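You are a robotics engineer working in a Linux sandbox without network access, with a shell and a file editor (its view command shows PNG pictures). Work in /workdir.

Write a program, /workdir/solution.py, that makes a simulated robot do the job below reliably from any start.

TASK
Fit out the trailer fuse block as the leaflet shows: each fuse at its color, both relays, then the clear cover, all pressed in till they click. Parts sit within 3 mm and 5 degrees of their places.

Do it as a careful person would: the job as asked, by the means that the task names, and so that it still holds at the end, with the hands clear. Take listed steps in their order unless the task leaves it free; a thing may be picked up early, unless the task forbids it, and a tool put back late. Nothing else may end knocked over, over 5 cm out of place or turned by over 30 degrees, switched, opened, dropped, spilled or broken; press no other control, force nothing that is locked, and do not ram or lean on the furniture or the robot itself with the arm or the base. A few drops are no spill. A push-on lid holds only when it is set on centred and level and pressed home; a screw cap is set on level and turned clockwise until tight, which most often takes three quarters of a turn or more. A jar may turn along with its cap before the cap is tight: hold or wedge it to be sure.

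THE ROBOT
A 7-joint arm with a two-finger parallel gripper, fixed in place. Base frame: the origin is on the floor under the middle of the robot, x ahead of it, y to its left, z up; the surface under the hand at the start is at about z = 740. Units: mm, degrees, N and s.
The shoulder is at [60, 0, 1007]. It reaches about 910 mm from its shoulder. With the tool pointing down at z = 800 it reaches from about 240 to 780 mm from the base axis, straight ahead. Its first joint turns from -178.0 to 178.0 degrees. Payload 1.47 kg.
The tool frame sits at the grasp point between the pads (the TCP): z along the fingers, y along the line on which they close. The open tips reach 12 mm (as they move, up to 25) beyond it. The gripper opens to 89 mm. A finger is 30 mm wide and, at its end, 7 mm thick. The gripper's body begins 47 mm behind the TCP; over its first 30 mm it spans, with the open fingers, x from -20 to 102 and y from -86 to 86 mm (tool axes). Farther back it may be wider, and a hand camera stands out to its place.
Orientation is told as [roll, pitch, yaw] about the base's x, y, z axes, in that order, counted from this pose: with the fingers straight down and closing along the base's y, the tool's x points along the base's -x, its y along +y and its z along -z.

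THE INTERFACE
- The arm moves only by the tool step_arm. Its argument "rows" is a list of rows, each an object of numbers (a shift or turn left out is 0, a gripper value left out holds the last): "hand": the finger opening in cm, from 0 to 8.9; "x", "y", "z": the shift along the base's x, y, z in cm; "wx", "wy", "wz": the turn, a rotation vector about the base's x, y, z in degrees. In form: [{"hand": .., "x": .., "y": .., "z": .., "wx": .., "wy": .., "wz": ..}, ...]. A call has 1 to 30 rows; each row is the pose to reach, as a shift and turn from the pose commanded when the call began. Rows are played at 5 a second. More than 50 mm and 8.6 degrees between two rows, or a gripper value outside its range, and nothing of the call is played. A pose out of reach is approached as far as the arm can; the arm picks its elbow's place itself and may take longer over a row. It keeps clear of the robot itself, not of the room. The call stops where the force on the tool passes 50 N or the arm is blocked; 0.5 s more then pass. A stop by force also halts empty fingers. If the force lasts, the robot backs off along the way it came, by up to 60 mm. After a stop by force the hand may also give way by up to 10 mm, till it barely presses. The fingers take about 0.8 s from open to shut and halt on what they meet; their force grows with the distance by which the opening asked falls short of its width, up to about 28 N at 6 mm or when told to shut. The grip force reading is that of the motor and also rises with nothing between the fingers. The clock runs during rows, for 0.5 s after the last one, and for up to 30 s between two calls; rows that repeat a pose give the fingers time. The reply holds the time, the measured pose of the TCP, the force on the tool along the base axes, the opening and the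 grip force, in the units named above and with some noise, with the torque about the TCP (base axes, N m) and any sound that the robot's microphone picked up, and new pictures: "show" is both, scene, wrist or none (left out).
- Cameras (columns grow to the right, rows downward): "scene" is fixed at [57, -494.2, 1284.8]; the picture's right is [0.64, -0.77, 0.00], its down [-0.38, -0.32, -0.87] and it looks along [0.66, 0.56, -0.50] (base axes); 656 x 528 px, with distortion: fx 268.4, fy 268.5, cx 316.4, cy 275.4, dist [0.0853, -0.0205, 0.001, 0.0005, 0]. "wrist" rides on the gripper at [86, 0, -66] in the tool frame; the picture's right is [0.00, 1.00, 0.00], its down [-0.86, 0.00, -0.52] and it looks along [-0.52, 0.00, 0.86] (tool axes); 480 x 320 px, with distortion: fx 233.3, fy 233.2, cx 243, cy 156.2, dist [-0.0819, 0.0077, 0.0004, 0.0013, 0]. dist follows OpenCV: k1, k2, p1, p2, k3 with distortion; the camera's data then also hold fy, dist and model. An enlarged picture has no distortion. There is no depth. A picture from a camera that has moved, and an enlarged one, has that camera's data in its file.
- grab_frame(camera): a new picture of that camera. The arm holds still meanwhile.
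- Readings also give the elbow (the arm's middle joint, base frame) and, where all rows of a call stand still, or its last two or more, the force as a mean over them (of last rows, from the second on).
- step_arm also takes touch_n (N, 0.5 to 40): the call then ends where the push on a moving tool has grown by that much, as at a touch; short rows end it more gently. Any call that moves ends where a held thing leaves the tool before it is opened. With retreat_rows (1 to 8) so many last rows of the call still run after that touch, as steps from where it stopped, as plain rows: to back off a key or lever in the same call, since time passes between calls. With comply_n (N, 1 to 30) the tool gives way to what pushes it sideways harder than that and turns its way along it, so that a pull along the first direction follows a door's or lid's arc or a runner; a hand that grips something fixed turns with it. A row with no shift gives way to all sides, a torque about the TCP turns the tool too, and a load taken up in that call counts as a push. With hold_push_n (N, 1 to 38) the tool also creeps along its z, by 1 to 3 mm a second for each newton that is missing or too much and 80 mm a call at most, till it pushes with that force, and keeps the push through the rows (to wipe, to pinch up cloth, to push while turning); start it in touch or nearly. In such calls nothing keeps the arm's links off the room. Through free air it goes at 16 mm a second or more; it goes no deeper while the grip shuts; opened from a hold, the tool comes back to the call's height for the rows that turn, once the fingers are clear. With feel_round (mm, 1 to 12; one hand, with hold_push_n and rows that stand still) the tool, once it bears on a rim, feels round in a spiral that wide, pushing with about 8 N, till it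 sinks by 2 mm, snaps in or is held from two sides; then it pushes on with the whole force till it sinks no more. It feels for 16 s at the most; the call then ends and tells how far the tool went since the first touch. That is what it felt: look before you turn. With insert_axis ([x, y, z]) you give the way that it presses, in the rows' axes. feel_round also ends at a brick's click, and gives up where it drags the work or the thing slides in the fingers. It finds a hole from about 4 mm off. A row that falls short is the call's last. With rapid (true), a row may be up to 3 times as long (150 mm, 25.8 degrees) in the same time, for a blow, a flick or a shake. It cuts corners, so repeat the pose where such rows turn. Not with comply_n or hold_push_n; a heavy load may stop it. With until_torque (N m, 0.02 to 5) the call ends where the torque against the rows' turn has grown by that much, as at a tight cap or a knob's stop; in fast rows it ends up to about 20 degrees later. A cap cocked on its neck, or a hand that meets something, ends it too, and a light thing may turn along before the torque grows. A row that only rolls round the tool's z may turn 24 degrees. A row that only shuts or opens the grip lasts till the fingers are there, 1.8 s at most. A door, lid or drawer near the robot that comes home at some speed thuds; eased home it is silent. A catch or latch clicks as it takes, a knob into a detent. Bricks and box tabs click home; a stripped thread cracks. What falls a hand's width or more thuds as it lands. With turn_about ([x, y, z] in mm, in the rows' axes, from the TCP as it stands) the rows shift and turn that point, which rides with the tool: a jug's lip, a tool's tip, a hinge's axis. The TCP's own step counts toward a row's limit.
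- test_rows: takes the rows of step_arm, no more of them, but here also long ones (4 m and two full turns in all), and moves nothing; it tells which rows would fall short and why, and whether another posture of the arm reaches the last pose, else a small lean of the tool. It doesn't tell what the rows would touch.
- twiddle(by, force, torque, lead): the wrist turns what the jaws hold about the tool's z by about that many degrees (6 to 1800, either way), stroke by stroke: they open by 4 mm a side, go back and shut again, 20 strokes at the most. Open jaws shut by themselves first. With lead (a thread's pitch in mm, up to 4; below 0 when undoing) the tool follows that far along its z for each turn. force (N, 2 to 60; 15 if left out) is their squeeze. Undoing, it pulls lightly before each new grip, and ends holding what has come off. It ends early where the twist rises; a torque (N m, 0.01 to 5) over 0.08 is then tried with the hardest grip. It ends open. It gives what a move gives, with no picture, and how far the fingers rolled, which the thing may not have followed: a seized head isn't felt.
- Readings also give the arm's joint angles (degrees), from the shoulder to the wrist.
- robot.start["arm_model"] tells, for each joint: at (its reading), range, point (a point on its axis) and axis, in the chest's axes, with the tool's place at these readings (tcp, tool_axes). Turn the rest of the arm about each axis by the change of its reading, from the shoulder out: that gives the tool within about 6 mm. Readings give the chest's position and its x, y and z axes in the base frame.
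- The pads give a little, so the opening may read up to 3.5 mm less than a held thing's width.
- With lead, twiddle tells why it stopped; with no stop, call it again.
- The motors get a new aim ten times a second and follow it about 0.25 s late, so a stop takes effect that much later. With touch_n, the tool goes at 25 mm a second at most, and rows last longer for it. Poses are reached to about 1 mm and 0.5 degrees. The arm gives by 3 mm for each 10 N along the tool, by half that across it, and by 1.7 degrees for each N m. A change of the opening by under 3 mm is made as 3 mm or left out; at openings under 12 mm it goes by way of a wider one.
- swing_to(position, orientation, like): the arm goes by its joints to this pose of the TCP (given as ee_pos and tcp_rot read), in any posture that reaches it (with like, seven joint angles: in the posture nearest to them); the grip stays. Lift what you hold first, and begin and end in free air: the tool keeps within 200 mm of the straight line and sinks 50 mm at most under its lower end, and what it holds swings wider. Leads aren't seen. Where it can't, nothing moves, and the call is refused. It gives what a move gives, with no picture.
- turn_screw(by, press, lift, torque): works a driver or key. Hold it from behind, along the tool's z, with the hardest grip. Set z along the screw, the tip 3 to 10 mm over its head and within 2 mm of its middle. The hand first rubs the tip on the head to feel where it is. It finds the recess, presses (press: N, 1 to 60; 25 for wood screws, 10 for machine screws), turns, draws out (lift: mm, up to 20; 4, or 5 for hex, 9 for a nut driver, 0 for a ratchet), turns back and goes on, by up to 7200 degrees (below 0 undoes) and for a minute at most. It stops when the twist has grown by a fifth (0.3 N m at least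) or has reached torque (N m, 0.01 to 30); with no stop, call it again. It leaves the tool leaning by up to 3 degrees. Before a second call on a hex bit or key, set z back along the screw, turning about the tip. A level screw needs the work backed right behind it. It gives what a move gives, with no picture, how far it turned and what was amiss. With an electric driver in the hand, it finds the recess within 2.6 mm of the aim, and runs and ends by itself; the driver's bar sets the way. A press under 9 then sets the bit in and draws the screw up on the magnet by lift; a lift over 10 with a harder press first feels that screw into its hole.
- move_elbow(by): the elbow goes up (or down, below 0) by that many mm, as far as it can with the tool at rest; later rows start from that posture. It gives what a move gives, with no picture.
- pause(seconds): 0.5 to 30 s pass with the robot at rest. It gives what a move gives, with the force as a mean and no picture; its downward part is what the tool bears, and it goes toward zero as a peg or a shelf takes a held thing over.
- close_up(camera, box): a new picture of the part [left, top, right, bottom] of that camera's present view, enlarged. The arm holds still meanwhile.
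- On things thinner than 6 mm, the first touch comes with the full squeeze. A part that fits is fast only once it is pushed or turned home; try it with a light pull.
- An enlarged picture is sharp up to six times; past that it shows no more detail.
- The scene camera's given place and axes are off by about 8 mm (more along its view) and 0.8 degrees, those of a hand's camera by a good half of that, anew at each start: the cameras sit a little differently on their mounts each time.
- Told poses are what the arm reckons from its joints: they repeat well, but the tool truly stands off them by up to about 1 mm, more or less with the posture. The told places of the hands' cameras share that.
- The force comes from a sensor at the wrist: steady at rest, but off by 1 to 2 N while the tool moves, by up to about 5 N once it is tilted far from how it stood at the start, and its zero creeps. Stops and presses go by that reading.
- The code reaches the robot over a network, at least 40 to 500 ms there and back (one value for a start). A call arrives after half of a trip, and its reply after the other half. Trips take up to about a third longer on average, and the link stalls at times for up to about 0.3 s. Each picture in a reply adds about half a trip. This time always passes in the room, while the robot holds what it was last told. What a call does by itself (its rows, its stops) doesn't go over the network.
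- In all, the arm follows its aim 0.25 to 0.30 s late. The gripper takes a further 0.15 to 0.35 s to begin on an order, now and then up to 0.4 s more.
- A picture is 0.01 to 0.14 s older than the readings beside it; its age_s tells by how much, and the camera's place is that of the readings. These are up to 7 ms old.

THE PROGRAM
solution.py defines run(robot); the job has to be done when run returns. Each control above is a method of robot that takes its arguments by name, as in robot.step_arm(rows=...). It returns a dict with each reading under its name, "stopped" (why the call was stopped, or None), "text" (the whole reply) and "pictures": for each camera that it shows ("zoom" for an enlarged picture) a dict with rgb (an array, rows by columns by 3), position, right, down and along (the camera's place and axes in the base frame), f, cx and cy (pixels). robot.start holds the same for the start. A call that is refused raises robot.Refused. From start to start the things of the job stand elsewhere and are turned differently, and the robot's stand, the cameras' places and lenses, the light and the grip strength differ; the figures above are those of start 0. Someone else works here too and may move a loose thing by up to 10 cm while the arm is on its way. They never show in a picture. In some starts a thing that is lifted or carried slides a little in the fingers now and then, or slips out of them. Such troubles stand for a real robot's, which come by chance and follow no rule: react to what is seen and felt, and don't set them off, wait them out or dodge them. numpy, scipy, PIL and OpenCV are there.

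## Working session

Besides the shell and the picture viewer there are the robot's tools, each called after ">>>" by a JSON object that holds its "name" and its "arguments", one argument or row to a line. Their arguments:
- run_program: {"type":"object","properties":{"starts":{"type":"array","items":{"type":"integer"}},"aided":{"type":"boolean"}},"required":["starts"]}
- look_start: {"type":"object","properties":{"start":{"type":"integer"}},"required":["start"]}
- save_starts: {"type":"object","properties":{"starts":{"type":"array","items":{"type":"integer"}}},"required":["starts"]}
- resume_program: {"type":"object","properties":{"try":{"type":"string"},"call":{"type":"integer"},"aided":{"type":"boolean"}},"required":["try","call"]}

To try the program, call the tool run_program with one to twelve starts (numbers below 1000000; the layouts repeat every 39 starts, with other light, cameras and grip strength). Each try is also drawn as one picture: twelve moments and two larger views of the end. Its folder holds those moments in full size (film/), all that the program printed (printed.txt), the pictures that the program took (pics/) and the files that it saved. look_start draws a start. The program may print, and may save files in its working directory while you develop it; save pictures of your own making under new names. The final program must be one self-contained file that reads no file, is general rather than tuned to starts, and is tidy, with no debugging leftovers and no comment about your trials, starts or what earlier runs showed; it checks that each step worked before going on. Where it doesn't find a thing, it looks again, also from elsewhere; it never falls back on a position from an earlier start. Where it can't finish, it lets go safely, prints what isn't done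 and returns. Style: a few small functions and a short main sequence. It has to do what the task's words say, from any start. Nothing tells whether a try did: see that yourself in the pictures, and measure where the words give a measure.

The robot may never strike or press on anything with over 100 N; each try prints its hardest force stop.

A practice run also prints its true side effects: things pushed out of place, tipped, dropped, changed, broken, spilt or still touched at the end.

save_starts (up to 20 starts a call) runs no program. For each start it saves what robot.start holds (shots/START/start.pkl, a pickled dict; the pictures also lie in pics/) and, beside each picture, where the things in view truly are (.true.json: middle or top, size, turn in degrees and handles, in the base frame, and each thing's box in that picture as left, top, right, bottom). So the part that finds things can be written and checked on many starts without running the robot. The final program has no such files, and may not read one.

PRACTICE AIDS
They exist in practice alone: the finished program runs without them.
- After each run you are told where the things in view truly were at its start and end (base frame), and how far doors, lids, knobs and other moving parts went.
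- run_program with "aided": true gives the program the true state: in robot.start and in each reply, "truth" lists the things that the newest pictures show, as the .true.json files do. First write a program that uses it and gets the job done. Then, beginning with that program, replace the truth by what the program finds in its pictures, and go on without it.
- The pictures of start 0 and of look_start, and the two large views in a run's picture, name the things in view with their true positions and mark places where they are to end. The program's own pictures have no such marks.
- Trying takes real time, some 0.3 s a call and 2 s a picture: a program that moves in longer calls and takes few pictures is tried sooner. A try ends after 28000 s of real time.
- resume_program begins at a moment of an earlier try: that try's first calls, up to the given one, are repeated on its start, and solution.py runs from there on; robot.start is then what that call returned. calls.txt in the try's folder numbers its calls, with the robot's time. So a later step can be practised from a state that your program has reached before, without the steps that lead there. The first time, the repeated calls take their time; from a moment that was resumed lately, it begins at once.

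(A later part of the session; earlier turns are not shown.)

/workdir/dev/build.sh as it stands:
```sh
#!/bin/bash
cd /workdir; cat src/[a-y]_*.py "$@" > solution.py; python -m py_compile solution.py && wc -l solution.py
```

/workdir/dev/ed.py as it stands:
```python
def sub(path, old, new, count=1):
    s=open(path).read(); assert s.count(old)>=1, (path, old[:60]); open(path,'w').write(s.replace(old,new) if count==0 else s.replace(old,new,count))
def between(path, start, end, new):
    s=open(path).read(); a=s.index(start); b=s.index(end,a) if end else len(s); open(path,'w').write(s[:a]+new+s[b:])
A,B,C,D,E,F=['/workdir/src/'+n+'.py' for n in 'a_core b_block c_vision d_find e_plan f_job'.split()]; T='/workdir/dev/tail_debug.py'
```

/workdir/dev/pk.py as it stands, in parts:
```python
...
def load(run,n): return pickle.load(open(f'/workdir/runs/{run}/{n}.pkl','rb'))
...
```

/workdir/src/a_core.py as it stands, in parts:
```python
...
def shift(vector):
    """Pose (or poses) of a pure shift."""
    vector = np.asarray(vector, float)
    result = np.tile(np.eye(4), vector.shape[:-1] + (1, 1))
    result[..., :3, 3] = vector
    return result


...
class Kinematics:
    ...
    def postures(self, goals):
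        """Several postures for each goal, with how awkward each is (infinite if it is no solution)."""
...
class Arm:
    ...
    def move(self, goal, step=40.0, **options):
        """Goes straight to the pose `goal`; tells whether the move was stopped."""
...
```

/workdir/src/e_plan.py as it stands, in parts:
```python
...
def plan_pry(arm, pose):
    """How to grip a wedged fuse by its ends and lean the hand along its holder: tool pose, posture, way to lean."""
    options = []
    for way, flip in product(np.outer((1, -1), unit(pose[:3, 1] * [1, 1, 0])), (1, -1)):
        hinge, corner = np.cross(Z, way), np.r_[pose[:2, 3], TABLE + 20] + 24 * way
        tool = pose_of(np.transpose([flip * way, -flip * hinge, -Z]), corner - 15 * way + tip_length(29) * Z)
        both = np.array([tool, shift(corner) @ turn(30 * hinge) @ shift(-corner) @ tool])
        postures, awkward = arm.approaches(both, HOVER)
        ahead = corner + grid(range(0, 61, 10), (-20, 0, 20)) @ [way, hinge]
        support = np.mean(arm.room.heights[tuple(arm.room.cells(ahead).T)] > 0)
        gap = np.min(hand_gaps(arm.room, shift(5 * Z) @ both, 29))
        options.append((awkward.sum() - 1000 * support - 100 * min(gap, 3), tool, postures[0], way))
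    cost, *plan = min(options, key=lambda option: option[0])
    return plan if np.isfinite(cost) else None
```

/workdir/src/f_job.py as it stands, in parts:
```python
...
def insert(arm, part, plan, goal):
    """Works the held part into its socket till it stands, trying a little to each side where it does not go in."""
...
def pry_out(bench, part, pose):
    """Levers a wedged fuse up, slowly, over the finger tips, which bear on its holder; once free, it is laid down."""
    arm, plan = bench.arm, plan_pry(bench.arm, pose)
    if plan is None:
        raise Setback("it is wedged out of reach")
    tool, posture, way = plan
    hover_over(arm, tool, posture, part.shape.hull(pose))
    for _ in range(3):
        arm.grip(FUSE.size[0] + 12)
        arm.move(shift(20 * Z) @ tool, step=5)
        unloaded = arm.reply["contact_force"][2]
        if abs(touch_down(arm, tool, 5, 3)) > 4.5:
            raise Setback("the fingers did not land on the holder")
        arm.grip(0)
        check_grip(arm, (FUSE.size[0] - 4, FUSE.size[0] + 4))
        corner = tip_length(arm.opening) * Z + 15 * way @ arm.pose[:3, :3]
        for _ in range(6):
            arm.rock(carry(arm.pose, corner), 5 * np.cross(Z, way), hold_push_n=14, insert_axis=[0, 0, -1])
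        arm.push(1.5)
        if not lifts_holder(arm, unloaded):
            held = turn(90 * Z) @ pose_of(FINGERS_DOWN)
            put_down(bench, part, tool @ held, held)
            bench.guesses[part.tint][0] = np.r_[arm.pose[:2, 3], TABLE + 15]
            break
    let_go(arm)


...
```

```bash
cd /workdir; grep -h "lifts_holder" runs/0[3-5]*/log.txt | sed 's/\[.*//' | awk '{print $NF}' | sort | uniq -c; for f in runs/0[3-5]*/log.txt; do if grep -q lifts_holder $f; then echo "== $f"; grep -B3 "^lifts_holder" $f | grep -v "^--" | sed -E 's/\[-?[0-9]+, -?[0-9]+, -?[0-9]+, -?[0-9]+, -?[0-9]+, -?[0-9]+, -?[0-9]+\]//' | cut -c1-170 | grep "touch_n': 30\|^lifts" ; fi; done | tail -150
```

```text
     18 False
     14 True
== runs/033_start18/log.txt
    . 226 step_ {'touch_n': 30} 371.3 [558.6, 135.5, 804.5] [0.0, 1.9, 179.8] F [-0.3, 0.2, -1.9] w 8.8  
lifts_holder -0.10 -> True [pic 33 call 227 cpu 0.0]
    . 243 step_ {'touch_n': 30} 435.4 [558.6, 112.5, 804.8] [-1.2, -28.0, 90.3] F [-0.5, 0.0, -2.1] w 29.2  
lifts_holder -0.20 -> True [pic 33 call 244 cpu 0.0]
    . 257 step_ {'touch_n': 30} 491.7 [559.8, 111.4, 804.3] [0.0, -29.9, 89.7] F [-0.6, 0.3, -0.4] w 28.8  
lifts_holder -0.40 -> False [pic 33 call 257 cpu 0.0]
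== runs/033_start23/log.txt
    . 193 step_ {'touch_n': 30} 295.4 [597.5, 321.4, 804.7] [-0.1, 2.0, -179.8] F [0.3, 0.1, -2.1] w 9.2  
lifts_holder 0.00 -> True [pic 32 call 194 cpu 0.0]
    . 210 step_ {'touch_n': 30} 358.3 [597.8, 297.6, 804.3] [0.1, -28.7, 90.2] F [-0.5, -0.6, -2.0] w 28.8  
lifts_holder 0.20 -> True [pic 32 call 211 cpu 0.0]
    . 224 step_ {'touch_n': 30} 413.4 [598.2, 299.0, 805.3] [0.3, -28.4, 90.3] F [-0.5, -0.6, -1.7] w 28.8  
lifts_holder 0.10 -> True [pic 32 call 225 cpu 0.0]
    . 238 step_ {'touch_n': 30} 468.5 [597.2, 297.4, 805.9] [-0.2, -30.1, 89.9] F [-0.5, -0.6, 0.0] w 28.8  
lifts_holder 0.20 -> False [pic 32 call 238 cpu 0.0]
== runs/033_start3/log.txt
    . 116 step_ {'touch_n': 30} 169.9 [644.7, 114.5, 804.2] [0.0, -2.1, 175.0] F [0.0, 0.0, -2.1] w 9.0  
lifts_holder -0.10 -> True [pic 23 call 117 cpu 0.0]
    . 133 step_ {'touch_n': 30} 233.1 [642.5, 91.3, 803.8] [0.9, -27.9, 84.6] F [0.1, 0.0, -2.3] w 29.2  
lifts_holder 0.10 -> True [pic 23 call 134 cpu 0.0]
    . 147 step_ {'touch_n': 30} 288.4 [642.8, 90.9, 804.9] [0.1, -30.3, 85.1] F [0.0, -0.2, -0.4] w 28.9  
lifts_holder -0.10 -> False [pic 23 call 147 cpu 0.0]
== runs/033_start36/log.txt
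    . 114 step_ {'touch_n': 30} 176.2 [637.0, 76.0, 805.4] [0.0, 2.0, 173.4] F [0.2, 0.2, -0.3] w 8.9  
lifts_holder 0.00 -> False [pic 23 call 114 cpu 0.0]
    . 231 step_ {'touch_n': 30} 384.8 [655.4, 250.4, 805.9] [0.1, 1.9, 173.5] F [0.1, 0.2, -0.2] w 8.9  
lifts_holder -0.10 -> False [pic 38 call 231 cpu 0.0]
== runs/046_start50/log.txt
    . 423 step_ {'touch_n': 30} 772.0 [569.5, -4.0, 803.9] [0.0, 1.9, 170.6] F [-0.2, 0.3, -0.3] w 8.9  
lifts_holder 0.10 -> False [pic 64 call 423 cpu 0.0]
== runs/046_start55/log.txt
    . 386 step_ {'touch_n': 30} 613.0 [590.7, 331.6, 809.0] [0.2, -2.0, 157.0] F [0.2, -0.4, -0.1] w 9.1  
lifts_holder 0.00 -> False [pic 58 call 386 cpu 0.0]
== runs/046_start62/log.txt
    . 193 step_ {'touch_n': 30} 309.7 [596.2, 322.2, 808.2] [-0.2, 2.1, -179.5] F [0.3, -0.3, -2.5] w 8.8  
lifts_holder 0.20 -> True [pic 32 call 194 cpu 0.0]
    . 213 step_ {'touch_n': 30} 376.2 [596.3, 298.5, 804.2] [0.0, -29.0, 90.9] F [0.0, 0.0, -2.4] w 28.7  
lifts_holder -0.20 -> True [pic 32 call 214 cpu 0.0]
    . 227 step_ {'touch_n': 30} 432.7 [598.1, 298.5, 804.4] [0.1, -28.3, 90.7] F [0.2, 0.0, -2.3] w 29.0  
lifts_holder -0.30 -> True [pic 32 call 228 cpu 0.0]
    . 241 step_ {'touch_n': 30} 489.1 [598.4, 298.6, 804.4] [-0.4, -30.4, 90.6] F [0.0, 0.2, -0.5] w 29.0  
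lifts_holder -0.10 -> False [pic 32 call 241 cpu 0.0]
== runs/046_start70/log.txt
    . 355 step_ {'touch_n': 30} 598.2 [541.8, 246.5, 804.4] [0.2, -2.0, 179.6] F [-0.1, -0.1, 0.5] w 8.8  
lifts_holder 0.40 -> False [pic 52 call 355 cpu 0.0]
== runs/047_start42/log.txt
    . 119 step_ {'touch_n': 30} 175.1 [644.9, 114.2, 804.3] [-0.1, -1.7, 174.6] F [-0.3, -0.1, -2.0] w 8.7  
lifts_holder 0.30 -> True [pic 23 call 120 cpu 0.0]
    . 139 step_ {'touch_n': 30} 241.1 [643.7, 92.0, 804.3] [1.0, -27.8, 84.6] F [-0.4, 0.1, -1.6] w 29.1  
lifts_holder 0.40 -> True [pic 23 call 140 cpu 0.0]
    . 153 step_ {'touch_n': 30} 296.5 [643.5, 90.9, 804.3] [0.2, -30.1, 84.3] F [-0.6, 0.1, -0.2] w 28.8  
lifts_holder -0.30 -> False [pic 23 call 153 cpu 0.0]
== runs/047_start46/log.txt
    . 76 step_ {'touch_n': 30} 103.9 [539.7, 81.9, 808.7] [-0.1, -2.0, 179.5] F [0.2, 0.1, -0.1] w 9.1  
lifts_holder -0.10 -> False [pic 18 call 76 cpu 0.0]
== runs/047_start56/log.txt
    . 65 step_ {'touch_n': 30} 88.5 [638.7, 282.6, 809.6] [0.2, 1.9, 179.6] F [-0.1, 0.7, -0.2] w 8.7  
lifts_holder 0.30 -> False [pic 17 call 65 cpu 0.0]
== runs/048_start57/log.txt
    . 226 step_ {'touch_n': 30} 393.3 [559.5, 135.2, 804.6] [-0.1, 1.9, 179.5] F [0.1, -0.5, -1.7] w 9.2  
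lifts_holder 0.30 -> True [pic 33 call 227 cpu 0.0]
    . 246 step_ {'touch_n': 30} 463.1 [558.7, 113.3, 804.0] [-0.9, -27.7, 89.5] F [0.2, -0.3, -1.8] w 29.2  
lifts_holder 0.10 -> True [pic 33 call 247 cpu 0.0]
    . 260 step_ {'touch_n': 30} 521.3 [560.3, 111.7, 803.7] [-0.8, -30.2, 90.0] F [0.2, -0.2, -0.3] w 28.8  
lifts_holder 0.20 -> False [pic 33 call 260 cpu 0.0]
== runs/048_start68/log.txt
    . 70 step_ {'touch_n': 30} 103.7 [635.9, -34.5, 808.9] [-0.1, 1.9, -169.4] F [-0.3, 0.1, 0.2] w 8.8  
lifts_holder 0.00 -> False [pic 18 call 70 cpu 0.0]
== runs/048_start75/log.txt
    . 181 step_ {'touch_n': 30} 312.3 [635.3, 77.1, 804.1] [-0.1, 1.8, 174.2] F [-0.6, -0.1, 0.1] w 8.9  
lifts_holder 0.40 -> False [pic 35 call 181 cpu 0.0]
    . 310 step_ {'touch_n': 30} 548.7 [653.8, 250.9, 809.1] [-0.3, 2.0, 174.0] F [-0.2, 0.2, -0.1] w 8.9  
lifts_holder 0.30 -> False [pic 50 call 310 cpu 0.0]
== runs/051_start109/log.txt
    . 557 step_ {'touch_n': 30} 987.2 [541.6, 249.0, 809.0] [-0.1, -1.8, 179.9] F [-0.5, -0.2, -0.8] w 8.7  
lifts_holder -0.40 -> False [pic 93 call 557 cpu 0.0]
== runs/051_start94/log.txt
    . 630 step_ {'touch_n': 30} 1033.7 [591.0, 331.2, 804.0] [0.0, -2.0, 156.5] F [0.0, -0.3, -0.3] w 8.8  
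lifts_holder -0.20 -> False [pic 109 call 630 cpu 0.0]
```

```bash
cd /workdir; cat > solution.py <<'EOF'
def show(r,tag):
    print(tag,r['time'],r['ee_pos'],r['tcp_rot'],'F',r['contact_force'],'T',r['wrist_torque'],'w',r['grip_width'])
    th=r.get('truth')
    if th:
        th=th['things'] if isinstance(th,dict) else th
        for t in th:
            if t['name'] in('red fuse','fuse holder','purple fuse'): print('   ',t['name'],t['centre'],t.get('tilt'))
def run(robot):
    show(robot.start,'start'); print(robot.start['text'][-400:])
    show(robot.pause(seconds=1),'pause')
    show(robot.grab_frame(camera='wrist'),'wrist')
    for k in range(4):
        show(robot.step_arm(rows=[{'z':0.4*i} for i in (1,2,3,4,4)],touch_n=30,show='wrist'),'lift')
        show(robot.pause(seconds=1),'pause')
EOF
```

```text
(no output)
```

>>> {"name": "resume_program", "arguments": {
  "try": "057_start213",
  "call": 267,
  "aided": true
}}

```text
start 213: the program crashed; ended at 521 s after 2 calls; force stops 2, the hardest at 50 N; side effects: fb red is still touched; picture: runs/058_start213/film.png
truly, at the start (base frame, mm): red fuse middle [559.0, 135.0, 765.0], turned 90.0 degrees; yellow fuse middle [688.0, 40.0, 744.0], turned -94.0 degrees; green fuse middle [458.0, -31.0, 744.0], turned -160.0 degrees; orange fuse middle [661.0, -59.0, 744.0], turned 163.0 degrees; blue fuse middle [400.0, -172.0, 744.0], turned -144.0 degrees; relay middle [452.0, -348.0, 752.0], turned -27.0 degrees; relay middle [395.0, -435.0, 752.0], turned -144.0 degrees; fuse block cover middle [655.0, -516.0, 765.0], turned -83.0 degrees
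truly, at the end (base frame, mm): red fuse middle [559.0, 133.0, 788.0], turned 90.0 degrees; yellow fuse middle [580.0, -196.0, 786.0], turned -90.0 degrees; green fuse middle [580.0, -148.0, 786.0], turned -90.0 degrees; orange fuse middle [661.0, -59.0, 744.0], turned 163.0 degrees; blue fuse middle [581.0, -172.0, 786.0], turned -90.0 degrees; relay middle [452.0, -348.0, 752.0], turned -27.0 degrees; relay middle [395.0, -435.0, 752.0], turned -144.0 degrees; fuse block cover middle [655.0, -516.0, 765.0], turned -83.0 degrees; purple fuse middle [590.0, 66.0, 775.0], turned -90.0 degrees; fuse holder middle [589.0, 49.0, 759.0], turned -90.0 degrees
start 518.3 [558.7, 111.0, 805.8] [-0.5, -27.9, 89.9] F [-0.7, -1.1, -0.1] T [0.14, -0.04, -0.05] w 29.1
    red fuse [559.0, 133.0, 789.0] 2
    purple fuse [590.0, 65.0, 776.0] 4
    fuse holder [589.0, 49.0, 761.0] 4
7.9, 89.9]
contact_force: [-0.7, -1.1, -0.1]
wrist_torque: [0.14, -0.04, -0.05]
grip_width: 29.1
finger_force: 27.7
joint angles: [-11.7, 22.2, 16.3, 120.7, 34.5, 40.8, 66.5]
elbow: [216.9, -16.8, 1258.8]
joints allow a turn about the tool's z of: [110.0, -300.0]
chest position: [0.2, -0.1, 1007.0]
chest axes: [[1.0, 0.0, 0.0], [0.0, 1.0, 0.0], [0.0, 0.0, 1.0]]
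stops so far: 2, the hardest at 50 N
pause 520.1 [558.7, 111.4, 805.3] [-0.7, -27.5, 90.0] F [-0.7, -1.1, -0.2] T [0.15, -0.04, -0.05] w 29.1
    red fuse [559.0, 133.0, 788.0] 2
    purple fuse [590.0, 66.0, 775.0] 5
    fuse holder [589.0, 49.0, 760.0] 5
Traceback (most recent call last):
  File "solution.py", line 11, in run
    show(robot.grab_frame(camera='wrist'),'wrist')
    ~~~~^^^^^^^^^^^^^^^^^^^^^^^^^^^^^^^^^^^^^^^^^^
  File "solution.py", line 2, in show
    print(tag,r['time'],r['ee_pos'],r['tcp_rot'],'F',r['contact_force'],'T',r['wrist_torque'],'w',r['grip_width'])
              ~^^^^^^^^
KeyError: 'time'
```

>>> {"name": "resume_program", "arguments": {
  "try": "057_start213",
  "call": 257,
  "aided": true
}}

```text
start 213: the program crashed; ended at 470 s after 2 calls; force stops 2, the hardest at 50 N; side effects: none; picture: runs/059_start213/film.png
truly, at the start (base frame, mm): red fuse middle [559.0, 135.0, 765.0], turned 90.0 degrees; yellow fuse middle [688.0, 40.0, 744.0], turned -94.0 degrees; green fuse middle [458.0, -31.0, 744.0], turned -160.0 degrees; orange fuse middle [661.0, -59.0, 744.0], turned 163.0 degrees; blue fuse middle [400.0, -172.0, 744.0], turned -144.0 degrees; relay middle [452.0, -348.0, 752.0], turned -27.0 degrees; relay middle [395.0, -435.0, 752.0], turned -144.0 degrees; fuse block cover middle [655.0, -516.0, 765.0], turned -83.0 degrees
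truly, at the end (base frame, mm): red fuse middle [560.0, 135.0, 765.0], turned 90.0 degrees; yellow fuse middle [580.0, -196.0, 786.0], turned -90.0 degrees; green fuse middle [580.0, -148.0, 786.0], turned -90.0 degrees; orange fuse middle [661.0, -59.0, 744.0], turned 163.0 degrees; blue fuse middle [581.0, -172.0, 786.0], turned -90.0 degrees; relay middle [452.0, -348.0, 752.0], turned -27.0 degrees; relay middle [395.0, -435.0, 752.0], turned -144.0 degrees; fuse block cover middle [655.0, -516.0, 765.0], turned -83.0 degrees; purple fuse middle [591.0, 67.0, 765.0], turned -90.0 degrees; fuse holder middle [591.0, 50.0, 750.0], turned -90.0 degrees
start 467.5 [558.5, 124.9, 795.1] [0.2, 0.2, 89.9] F [-0.2, -0.5, 0.3] T [0.08, -0.03, 0.01] w 40.9
    red fuse [560.0, 135.0, 765.0] 0
    purple fuse [591.0, 67.0, 765.0] 0
    fuse holder [591.0, 50.0, 750.0] 0
0.2, 0.2, 89.9]
contact_force: [-0.2, -0.5, 0.3]
wrist_torque: [0.08, -0.03, 0.01]
grip_width: 40.9
finger_force: 0.1
joint angles: [13.7, 22.7, 0.4, 117.8, -0.4, 39.8, 104.6]
elbow: [216.9, 39.2, 1256.8]
joints allow a turn about the tool's z of: [110.0, -320.0]
chest position: [0.2, -0.1, 1007.0]
chest axes: [[1.0, 0.0, 0.0], [0.0, 1.0, 0.0], [0.0, 0.0, 1.0]]
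stops so far: 2, the hardest at 50 N
pause 469.3 [558.5, 124.9, 795.2] [0.2, 0.2, 89.9] F [-0.3, -0.5, 0.1] T [0.08, -0.04, 0.0] w 40.9
    red fuse [560.0, 135.0, 765.0] 0
    purple fuse [591.0, 67.0, 765.0] 0
    fuse holder [591.0, 50.0, 750.0] 0
Traceback (most recent call last):
  File "solution.py", line 11, in run
    show(robot.grab_frame(camera='wrist'),'wrist')
    ~~~~^^^^^^^^^^^^^^^^^^^^^^^^^^^^^^^^^^^^^^^^^^
  File "solution.py", line 2, in show
    print(tag,r['time'],r['ee_pos'],r['tcp_rot'],'F',r['contact_force'],'T',r['wrist_torque'],'w',r['grip_width'])
              ~^^^^^^^^
KeyError: 'time'
```

```bash
cd /workdir; cat > solution.py <<'EOF'
def show(r,tag):
    th=r.get('truth') or []
    th=th['things'] if isinstance(th,dict) else th
    print(tag,r['time'],r['ee_pos'],r['tcp_rot'],'F',r['contact_force'],'T',r['wrist_torque'],[(t['name'][:4],t['centre'][2],t.get('tilt')) for t in th if t['name'] in('red fuse','fuse holder')] if tag=='lift' else '')
def run(robot):
    show(robot.start,'start')
    if robot.start['grip_width']<35:
        for k in range(5):
            show(robot.step_arm(rows=[{'z':0.4*i} for i in (1,2,3,3)],touch_n=30,show='wrist'),'lift')
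            show(robot.pause(seconds=2),'pause')
    else:
        show(robot.step_arm(rows=[{'z':0.4*i} for i in (1,2,3,4,5,5)]),'up')
        for k in range(2):
            for j in range(2): show(robot.pause(seconds=2),'pause')
            show(robot.step_arm(rows=[{'wx':5*i} for i in (1,2,3,4,5,6,6)]),'tilt')
            for j in range(2): show(robot.pause(seconds=2),'pause')
            show(robot.pause(seconds=30),'pause')
            show(robot.step_arm(rows=[{'wx':-5*i} for i in (1,2,3,4,5,6,6)]),'back')
EOF
```

```text
(no output)
```

>>> {"name": "resume_program", "arguments": {
  "try": "057_start213",
  "call": 267,
  "aided": true
}}

```text
start 213: the program ran to its end; ended at 541 s after 10 calls; force stops 0; side effects: fb red is still touched; fb fuse holder does not stay where it was left; picture: runs/060_start213/film.png
truly, at the start (base frame, mm): red fuse middle [559.0, 135.0, 765.0], turned 90.0 degrees; yellow fuse middle [688.0, 40.0, 744.0], turned -94.0 degrees; green fuse middle [458.0, -31.0, 744.0], turned -160.0 degrees; orange fuse middle [661.0, -59.0, 744.0], turned 163.0 degrees; blue fuse middle [400.0, -172.0, 744.0], turned -144.0 degrees; relay middle [452.0, -348.0, 752.0], turned -27.0 degrees; relay middle [395.0, -435.0, 752.0], turned -144.0 degrees; fuse block cover middle [655.0, -516.0, 765.0], turned -83.0 degrees
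truly, at the end (base frame, mm): red fuse middle [559.0, 133.0, 849.0], turned 90.0 degrees; yellow fuse middle [580.0, -196.0, 786.0], turned -90.0 degrees; green fuse middle [580.0, -148.0, 786.0], turned -90.0 degrees; orange fuse middle [661.0, -59.0, 744.0], turned 163.0 degrees; blue fuse middle [581.0, -172.0, 786.0], turned -90.0 degrees; relay middle [452.0, -348.0, 752.0], turned -27.0 degrees; relay middle [395.0, -435.0, 752.0], turned -144.0 degrees; fuse block cover middle [655.0, -516.0, 765.0], turned -83.0 degrees; purple fuse middle [592.0, 66.0, 828.0], turned -90.0 degrees; fuse holder middle [586.0, 50.0, 813.0], turned -90.0 degrees
start 518.3 [558.7, 111.0, 805.8] [-0.5, -27.9, 89.9] F [-0.7, -1.1, -0.1] T [0.14, -0.04, -0.05] 
lift 520.0 [559.0, 111.8, 817.6] [-0.7, -27.5, 90.0] F [-0.6, -1.3, -0.4] T [0.19, -0.03, -0.04] [('red ', 801.0, 2), ('fuse', 772.0, 5)]
pause 522.9 [559.0, 111.8, 817.6] [-0.7, -27.5, 90.0] F [-0.6, -1.2, -0.4] T [0.18, -0.03, -0.05] 
lift 524.5 [558.7, 111.4, 829.9] [-0.7, -27.5, 90.0] F [-0.6, -1.5, -0.4] T [0.22, -0.04, -0.04] [('red ', 813.0, 2), ('fuse', 782.0, 9)]
pause 527.5 [558.6, 111.5, 829.7] [-0.7, -27.5, 90.0] F [-0.7, -1.3, -0.3] T [0.2, -0.05, -0.05] 
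lift 529.1 [558.9, 110.9, 841.9] [-0.7, -27.5, 90.0] F [-0.8, -1.3, -0.4] T [0.19, -0.04, -0.05] [('red ', 825.0, 2), ('fuse', 793.0, 11)]
pause 532.0 [558.8, 111.1, 841.6] [-0.7, -27.5, 90.0] F [-0.8, -1.2, -0.3] T [0.18, -0.05, -0.06] 
lift 533.6 [558.4, 111.6, 853.9] [-0.7, -27.4, 90.0] F [-0.7, -1.2, -0.1] T [0.15, -0.04, -0.05] [('red ', 837.0, 2), ('fuse', 803.0, 14)]
pause 536.6 [558.4, 111.7, 853.7] [-0.7, -27.5, 90.0] F [-0.7, -1.2, -0.1] T [0.15, -0.03, -0.04] 
lift 538.2 [559.1, 111.7, 865.7] [-0.7, -27.4, 90.0] F [-0.6, -1.3, -0.3] T [0.18, -0.03, -0.04] [('red ', 849.0, 2), ('fuse', 814.0, 16)]
pause 541.1 [558.9, 111.8, 865.5] [-0.7, -27.5, 90.0] F [-0.7, -1.3, -0.3] T [0.19, -0.04, -0.05]
```

>>> {"name": "resume_program", "arguments": {
  "try": "057_start213",
  "call": 257,
  "aided": true
}}

```text
start 213: the program ran to its end; ended at 563 s after 15 calls; force stops 0; side effects: none; picture: runs/061_start213/film.png
truly, at the start (base frame, mm): red fuse middle [559.0, 135.0, 765.0], turned 90.0 degrees; yellow fuse middle [688.0, 40.0, 744.0], turned -94.0 degrees; green fuse middle [458.0, -31.0, 744.0], turned -160.0 degrees; orange fuse middle [661.0, -59.0, 744.0], turned 163.0 degrees; blue fuse middle [400.0, -172.0, 744.0], turned -144.0 degrees; relay middle [452.0, -348.0, 752.0], turned -27.0 degrees; relay middle [395.0, -435.0, 752.0], turned -144.0 degrees; fuse block cover middle [655.0, -516.0, 765.0], turned -83.0 degrees
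truly, at the end (base frame, mm): red fuse middle [560.0, 135.0, 765.0], turned 90.0 degrees; yellow fuse middle [580.0, -196.0, 786.0], turned -90.0 degrees; green fuse middle [580.0, -148.0, 786.0], turned -90.0 degrees; orange fuse middle [661.0, -59.0, 744.0], turned 163.0 degrees; blue fuse middle [581.0, -172.0, 786.0], turned -90.0 degrees; relay middle [452.0, -348.0, 752.0], turned -27.0 degrees; relay middle [395.0, -435.0, 752.0], turned -144.0 degrees; fuse block cover middle [655.0, -516.0, 765.0], turned -83.0 degrees; purple fuse middle [591.0, 67.0, 765.0], turned -90.0 degrees; fuse holder middle [591.0, 50.0, 750.0], turned -90.0 degrees
start 467.5 [558.5, 124.9, 795.1] [0.2, 0.2, 89.9] F [-0.2, -0.5, 0.3] T [0.08, -0.03, 0.01] 
up 469.5 [558.4, 125.3, 815.7] [0.2, 0.2, 89.9] F [-0.1, -0.5, 0.1] T [0.07, -0.01, 0.0] 
pause 472.3 [558.3, 125.3, 815.5] [0.2, 0.2, 89.9] F [0.0, -0.4, 0.0] T [0.06, 0.01, 0.0] 
pause 475.1 [558.3, 125.3, 815.5] [0.2, 0.2, 89.9] F [0.0, -0.4, 0.1] T [0.06, 0.0, 0.0] 
tilt 477.3 [558.9, 125.6, 816.0] [-0.1, -30.1, 90.0] F [-0.7, -1.5, 1.8] T [0.06, -0.09, -0.05] 
pause 480.1 [558.8, 125.7, 816.0] [-0.1, -30.1, 90.1] F [-0.7, -1.5, 1.8] T [0.06, -0.09, -0.06] 
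pause 483.0 [558.8, 125.7, 816.0] [-0.1, -30.1, 90.1] F [-0.7, -1.4, 1.9] T [0.05, -0.09, -0.05] 
pause 513.8 [558.8, 125.7, 816.0] [-0.1, -30.1, 90.1] F [-0.6, -1.5, 1.6] T [0.08, -0.09, -0.05] 
back 516.0 [559.2, 125.3, 815.4] [-0.1, 0.0, 90.1] F [0.2, -0.6, 0.0] T [0.08, 0.03, 0.0] 
pause 518.8 [559.1, 125.3, 815.2] [-0.1, -0.1, 90.1] F [0.1, -0.5, -0.1] T [0.08, 0.02, -0.01] 
pause 521.5 [559.1, 125.3, 815.2] [-0.1, -0.1, 90.1] F [0.1, -0.5, -0.1] T [0.09, 0.01, 0.0] 
tilt 523.8 [558.4, 125.2, 815.4] [-0.1, -30.0, 90.2] F [-1.0, -1.4, 2.0] T [0.04, -0.11, -0.07] 
pause 526.6 [559.3, 125.6, 815.7] [-0.1, -30.0, 90.3] F [-0.6, -1.4, 1.9] T [0.04, -0.08, -0.05] 
pause 529.4 [559.2, 125.6, 815.7] [-0.1, -30.0, 90.3] F [-0.7, -1.4, 1.9] T [0.06, -0.09, -0.05] 
pause 560.2 [559.2, 125.6, 815.7] [-0.1, -30.0, 90.3] F [-0.7, -1.3, 1.9] T [0.03, -0.08, -0.05] 
back 562.4 [559.1, 125.8, 815.8] [0.1, 0.0, 90.1] F [0.0, -0.6, 0.1] T [0.09, 0.01, 0.0]
```

```bash
cd /workdir; python - <<'EOF'
import json,glob
for s in range(39):
    th={}
    for f in glob.glob('/workdir/shots/%d/pics/*.true.json'%s):
        for t in json.load(open(f))['things']: th[t['name']]=t
    print(s,[n for n in range(200,320) if n%39==s],'; '.join('%s %s %s'%(k[:5],[int(x) for x in th[k]['centre'][:2]],[round(v) for kk,v in th[k].items() if kk in('turn','yaw','turn_deg')]) for k in('fuse holder','relay holder','leaflet') if k in th))
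EOF
```

```text
0 [234, 273, 312] fuse  [555, 156] [-81]
1 [235, 274, 313] relay [555, -480] [-90]
2 [236, 275, 314] relay [454, -393] [-90]; leafl [836, -173] [-87]
3 [237, 276, 315] fuse  [606, 133] [-95]
4 [238, 277, 316] fuse  [540, 50] [-90]
5 [200, 239, 278, 317] fuse  [590, 250] [-90]
6 [201, 240, 279, 318] 
7 [202, 241, 280, 319] fuse  [540, 100] [-90]
8 [203, 242, 281] relay [505, -430] [-90]; leafl [791, -310] [-91]
9 [204, 243, 282] fuse  [517, 238] [-118]
10 [205, 244, 283] relay [555, -280] [-90]
11 [206, 245, 284] fuse  [578, 47] [-99]; relay [400, -379] [-69]
12 [207, 246, 285] fuse  [590, 200] [-90]
13 [208, 247, 286] fuse  [540, 200] [-90]
14 [209, 248, 287] relay [505, -380] [-90]
15 [210, 249, 288] fuse  [540, 150] [-90]
16 [211, 250, 289] relay [431, -94] [-92]
17 [212, 251, 290] fuse  [640, 300] [-90]
18 [213, 252, 291] fuse  [590, 50] [-90]
19 [214, 253, 292] 
20 [215, 254, 293] fuse  [627, 79] [-94]
21 [216, 255, 294] fuse  [540, 200] [-90]; leafl [806, -5] [-93]
22 [217, 256, 295] fuse  [577, 98] [-85]; relay [555, -430] [-90]
23 [218, 257, 296] relay [555, -280] [-90]
24 [219, 258, 297] relay [555, -430] [-90]
25 [220, 259, 298] relay [505, -380] [-90]; leafl [778, -176] [-105]
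26 [221, 260, 299] fuse  [540, 200] [-90]; leafl [744, 36] [-86]
27 [222, 261, 300] relay [505, -480] [-90]
28 [223, 262, 301] fuse  [540, 0] [-90]
29 [224, 263, 302] fuse  [633, -17] [-79]
30 [225, 264, 303] fuse  [540, 0] [-90]
31 [226, 265, 304] fuse  [540, 300] [-90]
32 [227, 266, 305] fuse  [640, 100] [-90]; relay [605, -430] [-90]
33 [228, 267, 306] fuse  [690, 450] [-90]
34 [229, 268, 307] fuse  [540, 300] [-90]; relay [505, -230] [-90]; leafl [844, 61] [-69]
35 [230, 269, 308] relay [555, -380] [-90]
36 [231, 270, 309] fuse  [645, 163] [-96]
37 [232, 271, 310] fuse  [640, 100] [-90]
38 [233, 272, 311] fuse  [540, 150] [-90]; leafl [774, -23] [-93]
```

```bash
cd /workdir; python - <<'EOF'
import sys; sys.path.insert(0,'/workdir/dev')
from ed import *
sub(E,'''    """How to grip a wedged fuse by its ends and lean the hand along its holder: tool pose, posture, way to lean."""''',
'''    """How to grip a wedged fuse by its ends and lean along its holder: first and last pose, posture, way to lean."""''')
sub(E,'100 * min(gap, 3), tool, postures[0], way))','100 * min(gap, 3), both, postures[0], way))')
sub(F,'''    """Levers a wedged fuse up, slowly, over the finger tips, which bear on its holder; once free, it is laid down."""''',
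'''    """Levers a wedged fuse up, slowly, over the finger tips, which bear on its holder; once free, it is laid down.

    The force sensor's zero shifts as the hand leans, so the empty hand is weighed at the lean where a stroke ends.
    """''')
sub(F,'''    tool, posture, way = plan
''','''    (tool, leaning), posture, way = plan
''')
sub(F,'''        arm.move(shift(20 * Z) @ tool, step=5)
        unloaded = arm.reply["contact_force"][2]
''','''        arm.move(shift(20 * Z) @ leaning, step=5)
        unloaded = arm.reply["contact_force"][2]
        arm.move(shift(20 * Z) @ tool, step=5)
''')
EOF
awk 'length>120 {print FILENAME": "FNR": "length}' src/*.py; dev/build.sh dev/tail_debug.py; grep -n "contact_force\|push(\|hold_push" src/*.py
```

```text
1538 solution.py
src/a_core.py:341:    def push(self, force):
src/a_core.py:343:        self.play(np.zeros((10, 6)), hold_push_n=force, comply_n=1.5, insert_axis=[0, 0, -1])
src/f_job.py:233:    heavy = unloaded - arm.reply["contact_force"][2] > 1
src/f_job.py:248:    unloaded = arm.reply["contact_force"][2]
src/f_job.py:275:                arm.push(force)
src/f_job.py:335:        arm.push(force)
src/f_job.py:354:        arm.push(5)
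src/f_job.py:372:        arm.move_by(slide, step=5, hold_push_n=5, insert_axis=[0, 0, -1])
src/f_job.py:390:        unloaded = arm.reply["contact_force"][2]
src/f_job.py:398:            arm.rock(carry(arm.pose, corner), 5 * np.cross(Z, way), hold_push_n=14, insert_axis=[0, 0, -1])
src/f_job.py:399:        arm.push(1.5)
```

>>> {"name": "run_program", "arguments": {
  "starts": [213,120,135,140,159,179]
}}

```text
start 213: the program ran to its end; ended at 1139 s after 573 calls; force stops 0; side effects: none; picture: runs/062_start213/film.png
truly, at the start (base frame, mm): red fuse middle [559.0, 135.0, 765.0], turned 90.0 degrees; yellow fuse middle [688.0, 40.0, 744.0], turned -94.0 degrees; green fuse middle [458.0, -31.0, 744.0], turned -160.0 degrees; orange fuse middle [661.0, -59.0, 744.0], turned 163.0 degrees; blue fuse middle [400.0, -172.0, 744.0], turned -144.0 degrees; relay middle [452.0, -348.0, 752.0], turned -27.0 degrees; relay middle [395.0, -435.0, 752.0], turned -144.0 degrees; fuse block cover middle [655.0, -516.0, 765.0], turned -83.0 degrees
truly, at the end (base frame, mm): red fuse middle [580.0, -220.0, 785.0], turned 90.0 degrees; yellow fuse middle [580.0, -196.0, 785.0], turned -90.0 degrees; green fuse middle [580.0, -148.0, 785.0], turned -90.0 degrees; orange fuse middle [580.0, -244.0, 785.0], turned -90.0 degrees; blue fuse middle [581.0, -172.0, 786.0], turned -90.0 degrees; relay middle [580.0, -282.0, 789.0], turned -90.0 degrees; relay middle [580.0, -325.0, 789.0], turned -90.0 degrees; fuse block cover middle [580.0, -240.0, 790.0], turned -90.0 degrees; leaflet middle [841.0, -263.0, 873.0], turned -83.0 degrees; relay holder middle [555.0, -480.0, 750.0], turned -90.0 degrees; fuse holder middle [589.0, 47.0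, 750.0], turned -90.0 degrees; purple fuse middle [590.0, 65.0, 765.0], turned -90.0 degrees
The fuse block is fitted out.

start 120: the program ran to its end; ended at 1262 s after 600 calls; force stops 2, the hardest at 50 N; side effects: none; picture: runs/062_start120/film.png
truly, at the start (base frame, mm): red fuse middle [500.0, 321.0, 744.0], turned 176.0 degrees; yellow fuse middle [716.0, 263.0, 744.0], turned -79.0 degrees; green fuse middle [425.0, 64.0, 744.0], turned 134.0 degrees; orange fuse middle [514.0, 88.0, 744.0], turned 130.0 degrees; blue fuse middle [645.0, 114.0, 765.0], turned 85.0 degrees; relay middle [435.0, -220.0, 752.0], turned 130.0 degrees; relay middle [387.0, -365.0, 752.0], turned -26.0 degrees; fuse block cover middle [655.0, -448.0, 765.0], turned -83.0 degrees; purple fuse middle [608.0, 150.0, 765.0], turned -95.0 degrees; fuse holder middle [606.0, 133.0, 750.0], turned -95.0 degrees
truly, at the end (base frame, mm): red fuse middle [580.0, -120.0, 785.0], turned -90.0 degrees; yellow fuse middle [580.0, -96.0, 785.0], turned -90.0 degrees; green fuse middle [580.0, -48.0, 786.0], turned 90.0 degrees; orange fuse middle [580.0, -144.0, 785.0], turned -90.0 degrees; blue fuse middle [580.0, -72.0, 786.0], turned 90.0 degrees; relay middle [580.0, -225.0, 789.0], turned -90.0 degrees; relay middle [580.0, -182.0, 789.0], turned -90.0 degrees; fuse block cover middle [580.0, -140.0, 790.0], turned -90.0 degrees; leaflet middle [838.0, -23.0, 873.0], turned -108.0 degrees; relay holder middle [555.0, -380.0, 750.0], turned -90.0 degrees; fuse holder middle [607.0, 131.0, 750.0], turned -97.0 degrees; purple fuse middle [609.0, 148.0, 765.0], turned -97.0 degrees
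The fuse block is fitted out.

start 135: the program ran to its end; ended at 1264 s after 647 calls; force stops 0; side effects: none; picture: runs/062_start135/film.png
truly, at the start (base frame, mm): red fuse middle [559.0, 135.0, 765.0], turned 90.0 degrees; yellow fuse middle [688.0, 40.0, 744.0], turned -94.0 degrees; green fuse middle [458.0, -31.0, 744.0], turned -160.0 degrees; orange fuse middle [661.0, -59.0, 744.0], turned 163.0 degrees; blue fuse middle [400.0, -172.0, 744.0], turned -144.0 degrees; relay middle [452.0, -348.0, 752.0], turned -27.0 degrees; relay middle [395.0, -435.0, 752.0], turned -144.0 degrees; fuse block cover middle [655.0, -515.0, 765.0], turned -83.0 degrees; purple fuse middle [590.0, 68.0, 765.0], turned -90.0 degrees; fuse holder middle [590.0, 50.0, 750.0], turned -90.0 degrees
truly, at the end (base frame, mm): red fuse middle [580.0, -220.0, 785.0], turned 90.0 degrees; yellow fuse middle [580.0, -196.0, 785.0], turned -90.0 degrees; green fuse middle [580.0, -148.0, 785.0], turned -90.0 degrees; orange fuse middle [580.0, -244.0, 785.0], turned -90.0 degrees; blue fuse middle [580.0, -172.0, 786.0], turned -90.0 degrees; relay middle [580.0, -282.0, 789.0], turned -90.0 degrees; relay middle [580.0, -325.0, 789.0], turned -90.0 degrees; fuse block cover middle [580.0, -240.0, 790.0], turned -90.0 degrees; leaflet middle [841.0, -262.0, 873.0], turned -83.0 degrees; relay holder middle [555.0, -480.0, 750.0], turned -90.0 degrees; fuse holder middle [590.0, 49.0, 750.0], turned -91.0 degrees; purple fuse middle [591.0, 66.0, 765.0], turned -91.0 degrees
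yellow fuse: the fingers stand 0 mm apart
The fuse block is fitted out.

start 140: the program ran to its end; ended at 1166 s after 620 calls; force stops 2, the hardest at 50 N; side effects: none; picture: runs/062_start140/film.png
truly, at the start (base frame, mm): red fuse middle [417.0, 391.0, 744.0], turned -132.0 degrees; yellow fuse middle [598.0, 321.0, 765.0], turned -89.0 degrees; green fuse middle [508.0, 304.0, 744.0], turned 118.0 degrees; orange fuse middle [398.0, 213.0, 744.0], turned -112.0 degrees; blue fuse middle [452.0, 72.0, 744.0], turned 52.0 degrees; relay middle [432.0, -177.0, 752.0], turned -40.0 degrees; relay middle [617.0, -355.0, 752.0], turned -120.0 degrees; fuse block cover middle [729.0, -354.0, 765.0], turned -102.0 degrees; relay holder middle [555.0, -280.0, 750.0], turned -90.0 degrees; fuse holder middle [597.0, 236.0, 750.0], turned -89.0 degrees; purple fuse middle [597.0, 253.0, 765.0], turned -89.0 degrees; leaflet middle [845.0, 11.0, 873.0], turned -82.0 degrees
truly, at the end (base frame, mm): red fuse middle [580.0, -20.0, 786.0], turned -90.0 degrees; yellow fuse middle [580.0, 4.0, 786.0], turned -90.0 degrees; green fuse middle [580.0, 52.0, 785.0], turned 90.0 degrees; orange fuse middle [580.0, -44.0, 786.0], turned -90.0 degrees; blue fuse middle [580.0, 28.0, 786.0], turned -90.0 degrees; relay middle [580.0, -125.0, 789.0], turned -90.0 degrees; relay middle [580.0, -82.0, 789.0], turned -90.0 degrees; fuse block cover middle [580.0, -40.0, 790.0], turned -90.0 degrees; leaflet middle [845.0, 11.0, 873.0], turned -82.0 degrees; relay holder middle [555.0, -280.0, 750.0], turned -90.0 degrees; fuse holder middle [596.0, 233.0, 750.0], turned -90.0 degrees; purple fuse middle [597.0, 250.0, 765.0], turned -90.0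 degrees
The fuse block is fitted out.

start 159: the program ran to its end; ended at 1197 s after 637 calls; force stops 1, the hardest at 50 N; side effects: none; picture: runs/062_start159/film.png
truly, at the start (base frame, mm): red fuse middle [500.0, 321.0, 744.0], turned 176.0 degrees; yellow fuse middle [716.0, 263.0, 744.0], turned -79.0 degrees; green fuse middle [425.0, 64.0, 744.0], turned 134.0 degrees; orange fuse middle [514.0, 88.0, 744.0], turned 130.0 degrees; blue fuse middle [645.0, 114.0, 765.0], turned 85.0 degrees; relay middle [435.0, -220.0, 752.0], turned 130.0 degrees; relay middle [387.0, -365.0, 752.0], turned -26.0 degrees; fuse block cover middle [655.0, -448.0, 765.0], turned -83.0 degrees; purple fuse middle [608.0, 150.0, 765.0], turned -95.0 degrees; fuse holder middle [606.0, 133.0, 750.0], turned -95.0 degrees
truly, at the end (base frame, mm): red fuse middle [580.0, -120.0, 785.0], turned -90.0 degrees; yellow fuse middle [581.0, -96.0, 786.0], turned -90.0 degrees; green fuse middle [580.0, -48.0, 785.0], turned 90.0 degrees; orange fuse middle [580.0, -144.0, 785.0], turned -90.0 degrees; blue fuse middle [580.0, -72.0, 786.0], turned 90.0 degrees; relay middle [581.0, -225.0, 789.0], turned -90.0 degrees; relay middle [580.0, -182.0, 789.0], turned -90.0 degrees; fuse block cover middle [580.0, -140.0, 790.0], turned -90.0 degrees; leaflet middle [838.0, -23.0, 873.0], turned -108.0 degrees; relay holder middle [555.0, -380.0, 750.0], turned -90.0 degrees; fuse holder middle [605.0, 131.0, 750.0], turned -97.0 degrees; purple fuse middle [607.0, 148.0, 765.0], turned -97.0 degrees
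yellow fuse: it is no longer where it was
The fuse block is fitted out.

start 179: the program ran to its end; ended at 1340 s after 619 calls; force stops 2, the hardest at 53 N; side effects: none; picture: runs/062_start179/film.png
truly, at the start (base frame, mm): red fuse middle [417.0, 391.0, 744.0], turned -132.0 degrees; yellow fuse middle [598.0, 321.0, 765.0], turned -89.0 degrees; green fuse middle [508.0, 304.0, 744.0], turned 118.0 degrees; orange fuse middle [398.0, 213.0, 744.0], turned -112.0 degrees; blue fuse middle [452.0, 72.0, 744.0], turned 52.0 degrees; relay middle [432.0, -177.0, 752.0], turned -40.0 degrees; relay middle [617.0, -355.0, 752.0], turned -120.0 degrees; fuse block cover middle [729.0, -354.0, 765.0], turned -102.0 degrees; relay holder middle [555.0, -280.0, 750.0], turned -90.0 degrees
truly, at the end (base frame, mm): red fuse middle [580.0, -20.0, 785.0], turned -90.0 degrees; yellow fuse middle [580.0, 4.0, 786.0], turned -90.0 degrees; green fuse middle [580.0, 52.0, 785.0], turned 90.0 degrees; orange fuse middle [580.0, -44.0, 785.0], turned -90.0 degrees; blue fuse middle [580.0, 28.0, 786.0], turned -90.0 degrees; relay middle [580.0, -125.0, 789.0], turned -90.0 degrees; relay middle [580.0, -82.0, 789.0], turned -90.0 degrees; fuse block cover middle [580.0, -40.0, 790.0], turned -90.0 degrees; leaflet middle [845.0, 11.0, 873.0], turned -82.0 degrees; relay holder middle [555.0, -280.0, 750.0], turned -90.0 degrees; fuse holder middle [596.0, 234.0, 750.0], turned -90.0 degrees; purple fuse middle [597.0, 252.0, 765.0], turned -90.0 degrees
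The fuse block is fitted out.
```

```bash
cd /workdir; for f in runs/062*/log.txt; do echo "== $f"; grep -B3 "^lifts_holder" $f | grep -v "^--" | sed -E 's/\[-?[0-9]+, -?[0-9]+, -?[0-9]+, -?[0-9]+, -?[0-9]+, -?[0-9]+, -?[0-9]+\]//' | cut -c1-150 | grep "touch_n': 30\|^lifts" ; done
```

```text
== runs/062_start120/log.txt
    . 121 step_ {'touch_n': 30} 219.9 [644.9, 113.7, 804.1] [-0.2, -2.1, 174.6] F [-0.3, -0.3, -1.8] w 8.9  
lifts_holder -0.10 -> True [pic 23 call 122 cpu 0.0]
    . 142 step_ {'touch_n': 30} 293.9 [642.9, 91.5, 804.1] [0.7, -28.1, 84.5] F [-0.3, -0.3, -2.3] w 29.2  
lifts_holder -0.10 -> True [pic 23 call 143 cpu 0.0]
    . 157 step_ {'touch_n': 30} 355.9 [643.0, 90.9, 804.6] [-0.1, -30.3, 84.2] F [-0.4, -0.3, -0.6] w 28.9  
lifts_holder -0.20 -> False [pic 23 call 157 cpu 0.0]
== runs/062_start135/log.txt
    . 239 step_ {'touch_n': 30} 428.5 [569.5, -196.5, 834.8] [-0.7, 13.9, 171.2] F [-0.5, 0.3, -0.4] w 8.7  
lifts_holder -0.10 -> False [pic 33 call 239 cpu 0.0]
    . 286 step_ {'touch_n': 30} 518.8 [558.9, 136.0, 803.2] [-0.3, 2.0, 179.9] F [-0.3, 0.4, -2.3] w 9.3  
lifts_holder -0.10 -> True [pic 38 call 287 cpu 0.0]
    . 307 step_ {'touch_n': 30} 591.1 [558.9, 113.5, 803.0] [-1.3, -27.9, 89.9] F [-0.5, 0.5, -2.0] w 29.1  
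lifts_holder 0.20 -> True [pic 38 call 308 cpu 0.0]
    . 322 step_ {'touch_n': 30} 651.4 [560.2, 112.5, 802.9] [-0.7, -30.3, 90.4] F [-0.3, 0.1, -0.3] w 28.8  
lifts_holder -0.20 -> False [pic 38 call 322 cpu 0.0]
== runs/062_start140/log.txt
    . 190 step_ {'touch_n': 30} 302.8 [598.2, 319.9, 804.6] [-0.3, 2.0, 180.0] F [-0.6, 0.9, -1.8] w 8.8  
lifts_holder 0.30 -> True [pic 32 call 191 cpu 0.0]
    . 211 step_ {'touch_n': 30} 371.9 [599.1, 297.0, 804.8] [0.1, -28.9, 90.5] F [-0.9, 1.2, -1.3] w 29.2  
lifts_holder 0.40 -> True [pic 32 call 212 cpu 0.0]
    . 226 step_ {'touch_n': 30} 430.3 [598.6, 298.0, 804.6] [0.2, -28.7, 90.0] F [-0.6, 0.6, -1.7] w 28.8  
lifts_holder 0.20 -> True [pic 32 call 227 cpu 0.0]
    . 241 step_ {'touch_n': 30} 488.4 [600.0, 297.2, 804.6] [0.1, -30.1, 90.1] F [-0.6, 1.2, 0.0] w 29.2  
lifts_holder -0.10 -> False [pic 32 call 241 cpu 0.0]
== runs/062_start159/log.txt
    . 128 step_ {'touch_n': 30} 199.6 [644.3, 113.3, 805.1] [-0.1, -1.9, 174.9] F [-0.4, 0.3, -1.8] w 8.9  
lifts_holder 0.00 -> True [pic 23 call 129 cpu 0.0]
    . 149 step_ {'touch_n': 30} 269.4 [642.8, 90.5, 804.4] [0.9, -27.7, 84.5] F [-0.3, 0.4, -1.6] w 29.2  
lifts_holder -0.10 -> True [pic 23 call 150 cpu 0.0]
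    . 164 step_ {'touch_n': 30} 329.4 [642.2, 89.5, 804.7] [0.4, -29.9, 84.8] F [0.0, 0.2, 0.2] w 29.2  
lifts_holder 0.00 -> False [pic 23 call 164 cpu 0.0]
== runs/062_start179/log.txt
    . 194 step_ {'touch_n': 30} 370.5 [597.7, 323.0, 805.3] [-0.1, 2.0, -179.2] F [-0.1, -0.1, -2.4] w 8.8  
lifts_holder -0.30 -> True [pic 32 call 195 cpu 0.0]
    . 215 step_ {'touch_n': 30} 445.1 [597.9, 300.4, 805.3] [-0.2, -28.7, 90.6] F [0.3, -1.3, -1.6] w 28.8  
lifts_holder -0.20 -> True [pic 32 call 216 cpu 0.0]
    . 230 step_ {'touch_n': 30} 507.5 [597.2, 301.1, 805.3] [0.2, -28.2, 90.6] F [0.4, -0.8, -2.2] w 29.2  
lifts_holder 0.00 -> True [pic 32 call 231 cpu 0.0]
    . 245 step_ {'touch_n': 30} 569.7 [598.5, 300.0, 805.8] [-0.2, -30.3, 91.0] F [0.4, -1.1, -0.1] w 29.2  
lifts_holder 0.00 -> False [pic 32 call 245 cpu 0.0]
== runs/062_start213/log.txt
    . 223 step_ {'touch_n': 30} 413.2 [557.6, 133.8, 804.7] [0.0, 2.0, 180.0] F [0.0, -0.4, -1.5] w 8.7  
lifts_holder 0.30 -> True [pic 33 call 224 cpu 0.0]
    . 244 step_ {'touch_n': 30} 486.1 [558.4, 111.3, 805.5] [-0.7, -28.0, 89.6] F [-0.8, -1.4, 0.4] w 29.1  
lifts_holder 1.90 -> True [pic 33 call 245 cpu 0.0]
    . 259 step_ {'touch_n': 30} 546.9 [559.2, 110.0, 807.2] [-0.5, -30.1, 90.1] F [-0.7, -1.5, 1.4] w 28.8  
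lifts_holder 1.70 -> False [pic 33 call 259 cpu 0.0]
```

```bash
cd /workdir; dev/build.sh; cp solution.py dev/solution_063.py; rm -rf dev/src_bak_063; cp -r src dev/src_bak_063; tail -12 solution.py
```

```text
1461 solution.py


def run(robot):
    bench = Bench(Arm(robot, Room()))
    parts = survey(bench)
    if parts is None:
        print("Not done: nothing is fitted, as the fuse block was not found.")
        return
    while parts and install(bench, parts[0]):
        parts = parts[1:]
    let_go(bench.arm, 260)
    print("Not done: " + ", ".join(part.name for part in parts) if parts else "The fuse block is fitted out.")
```

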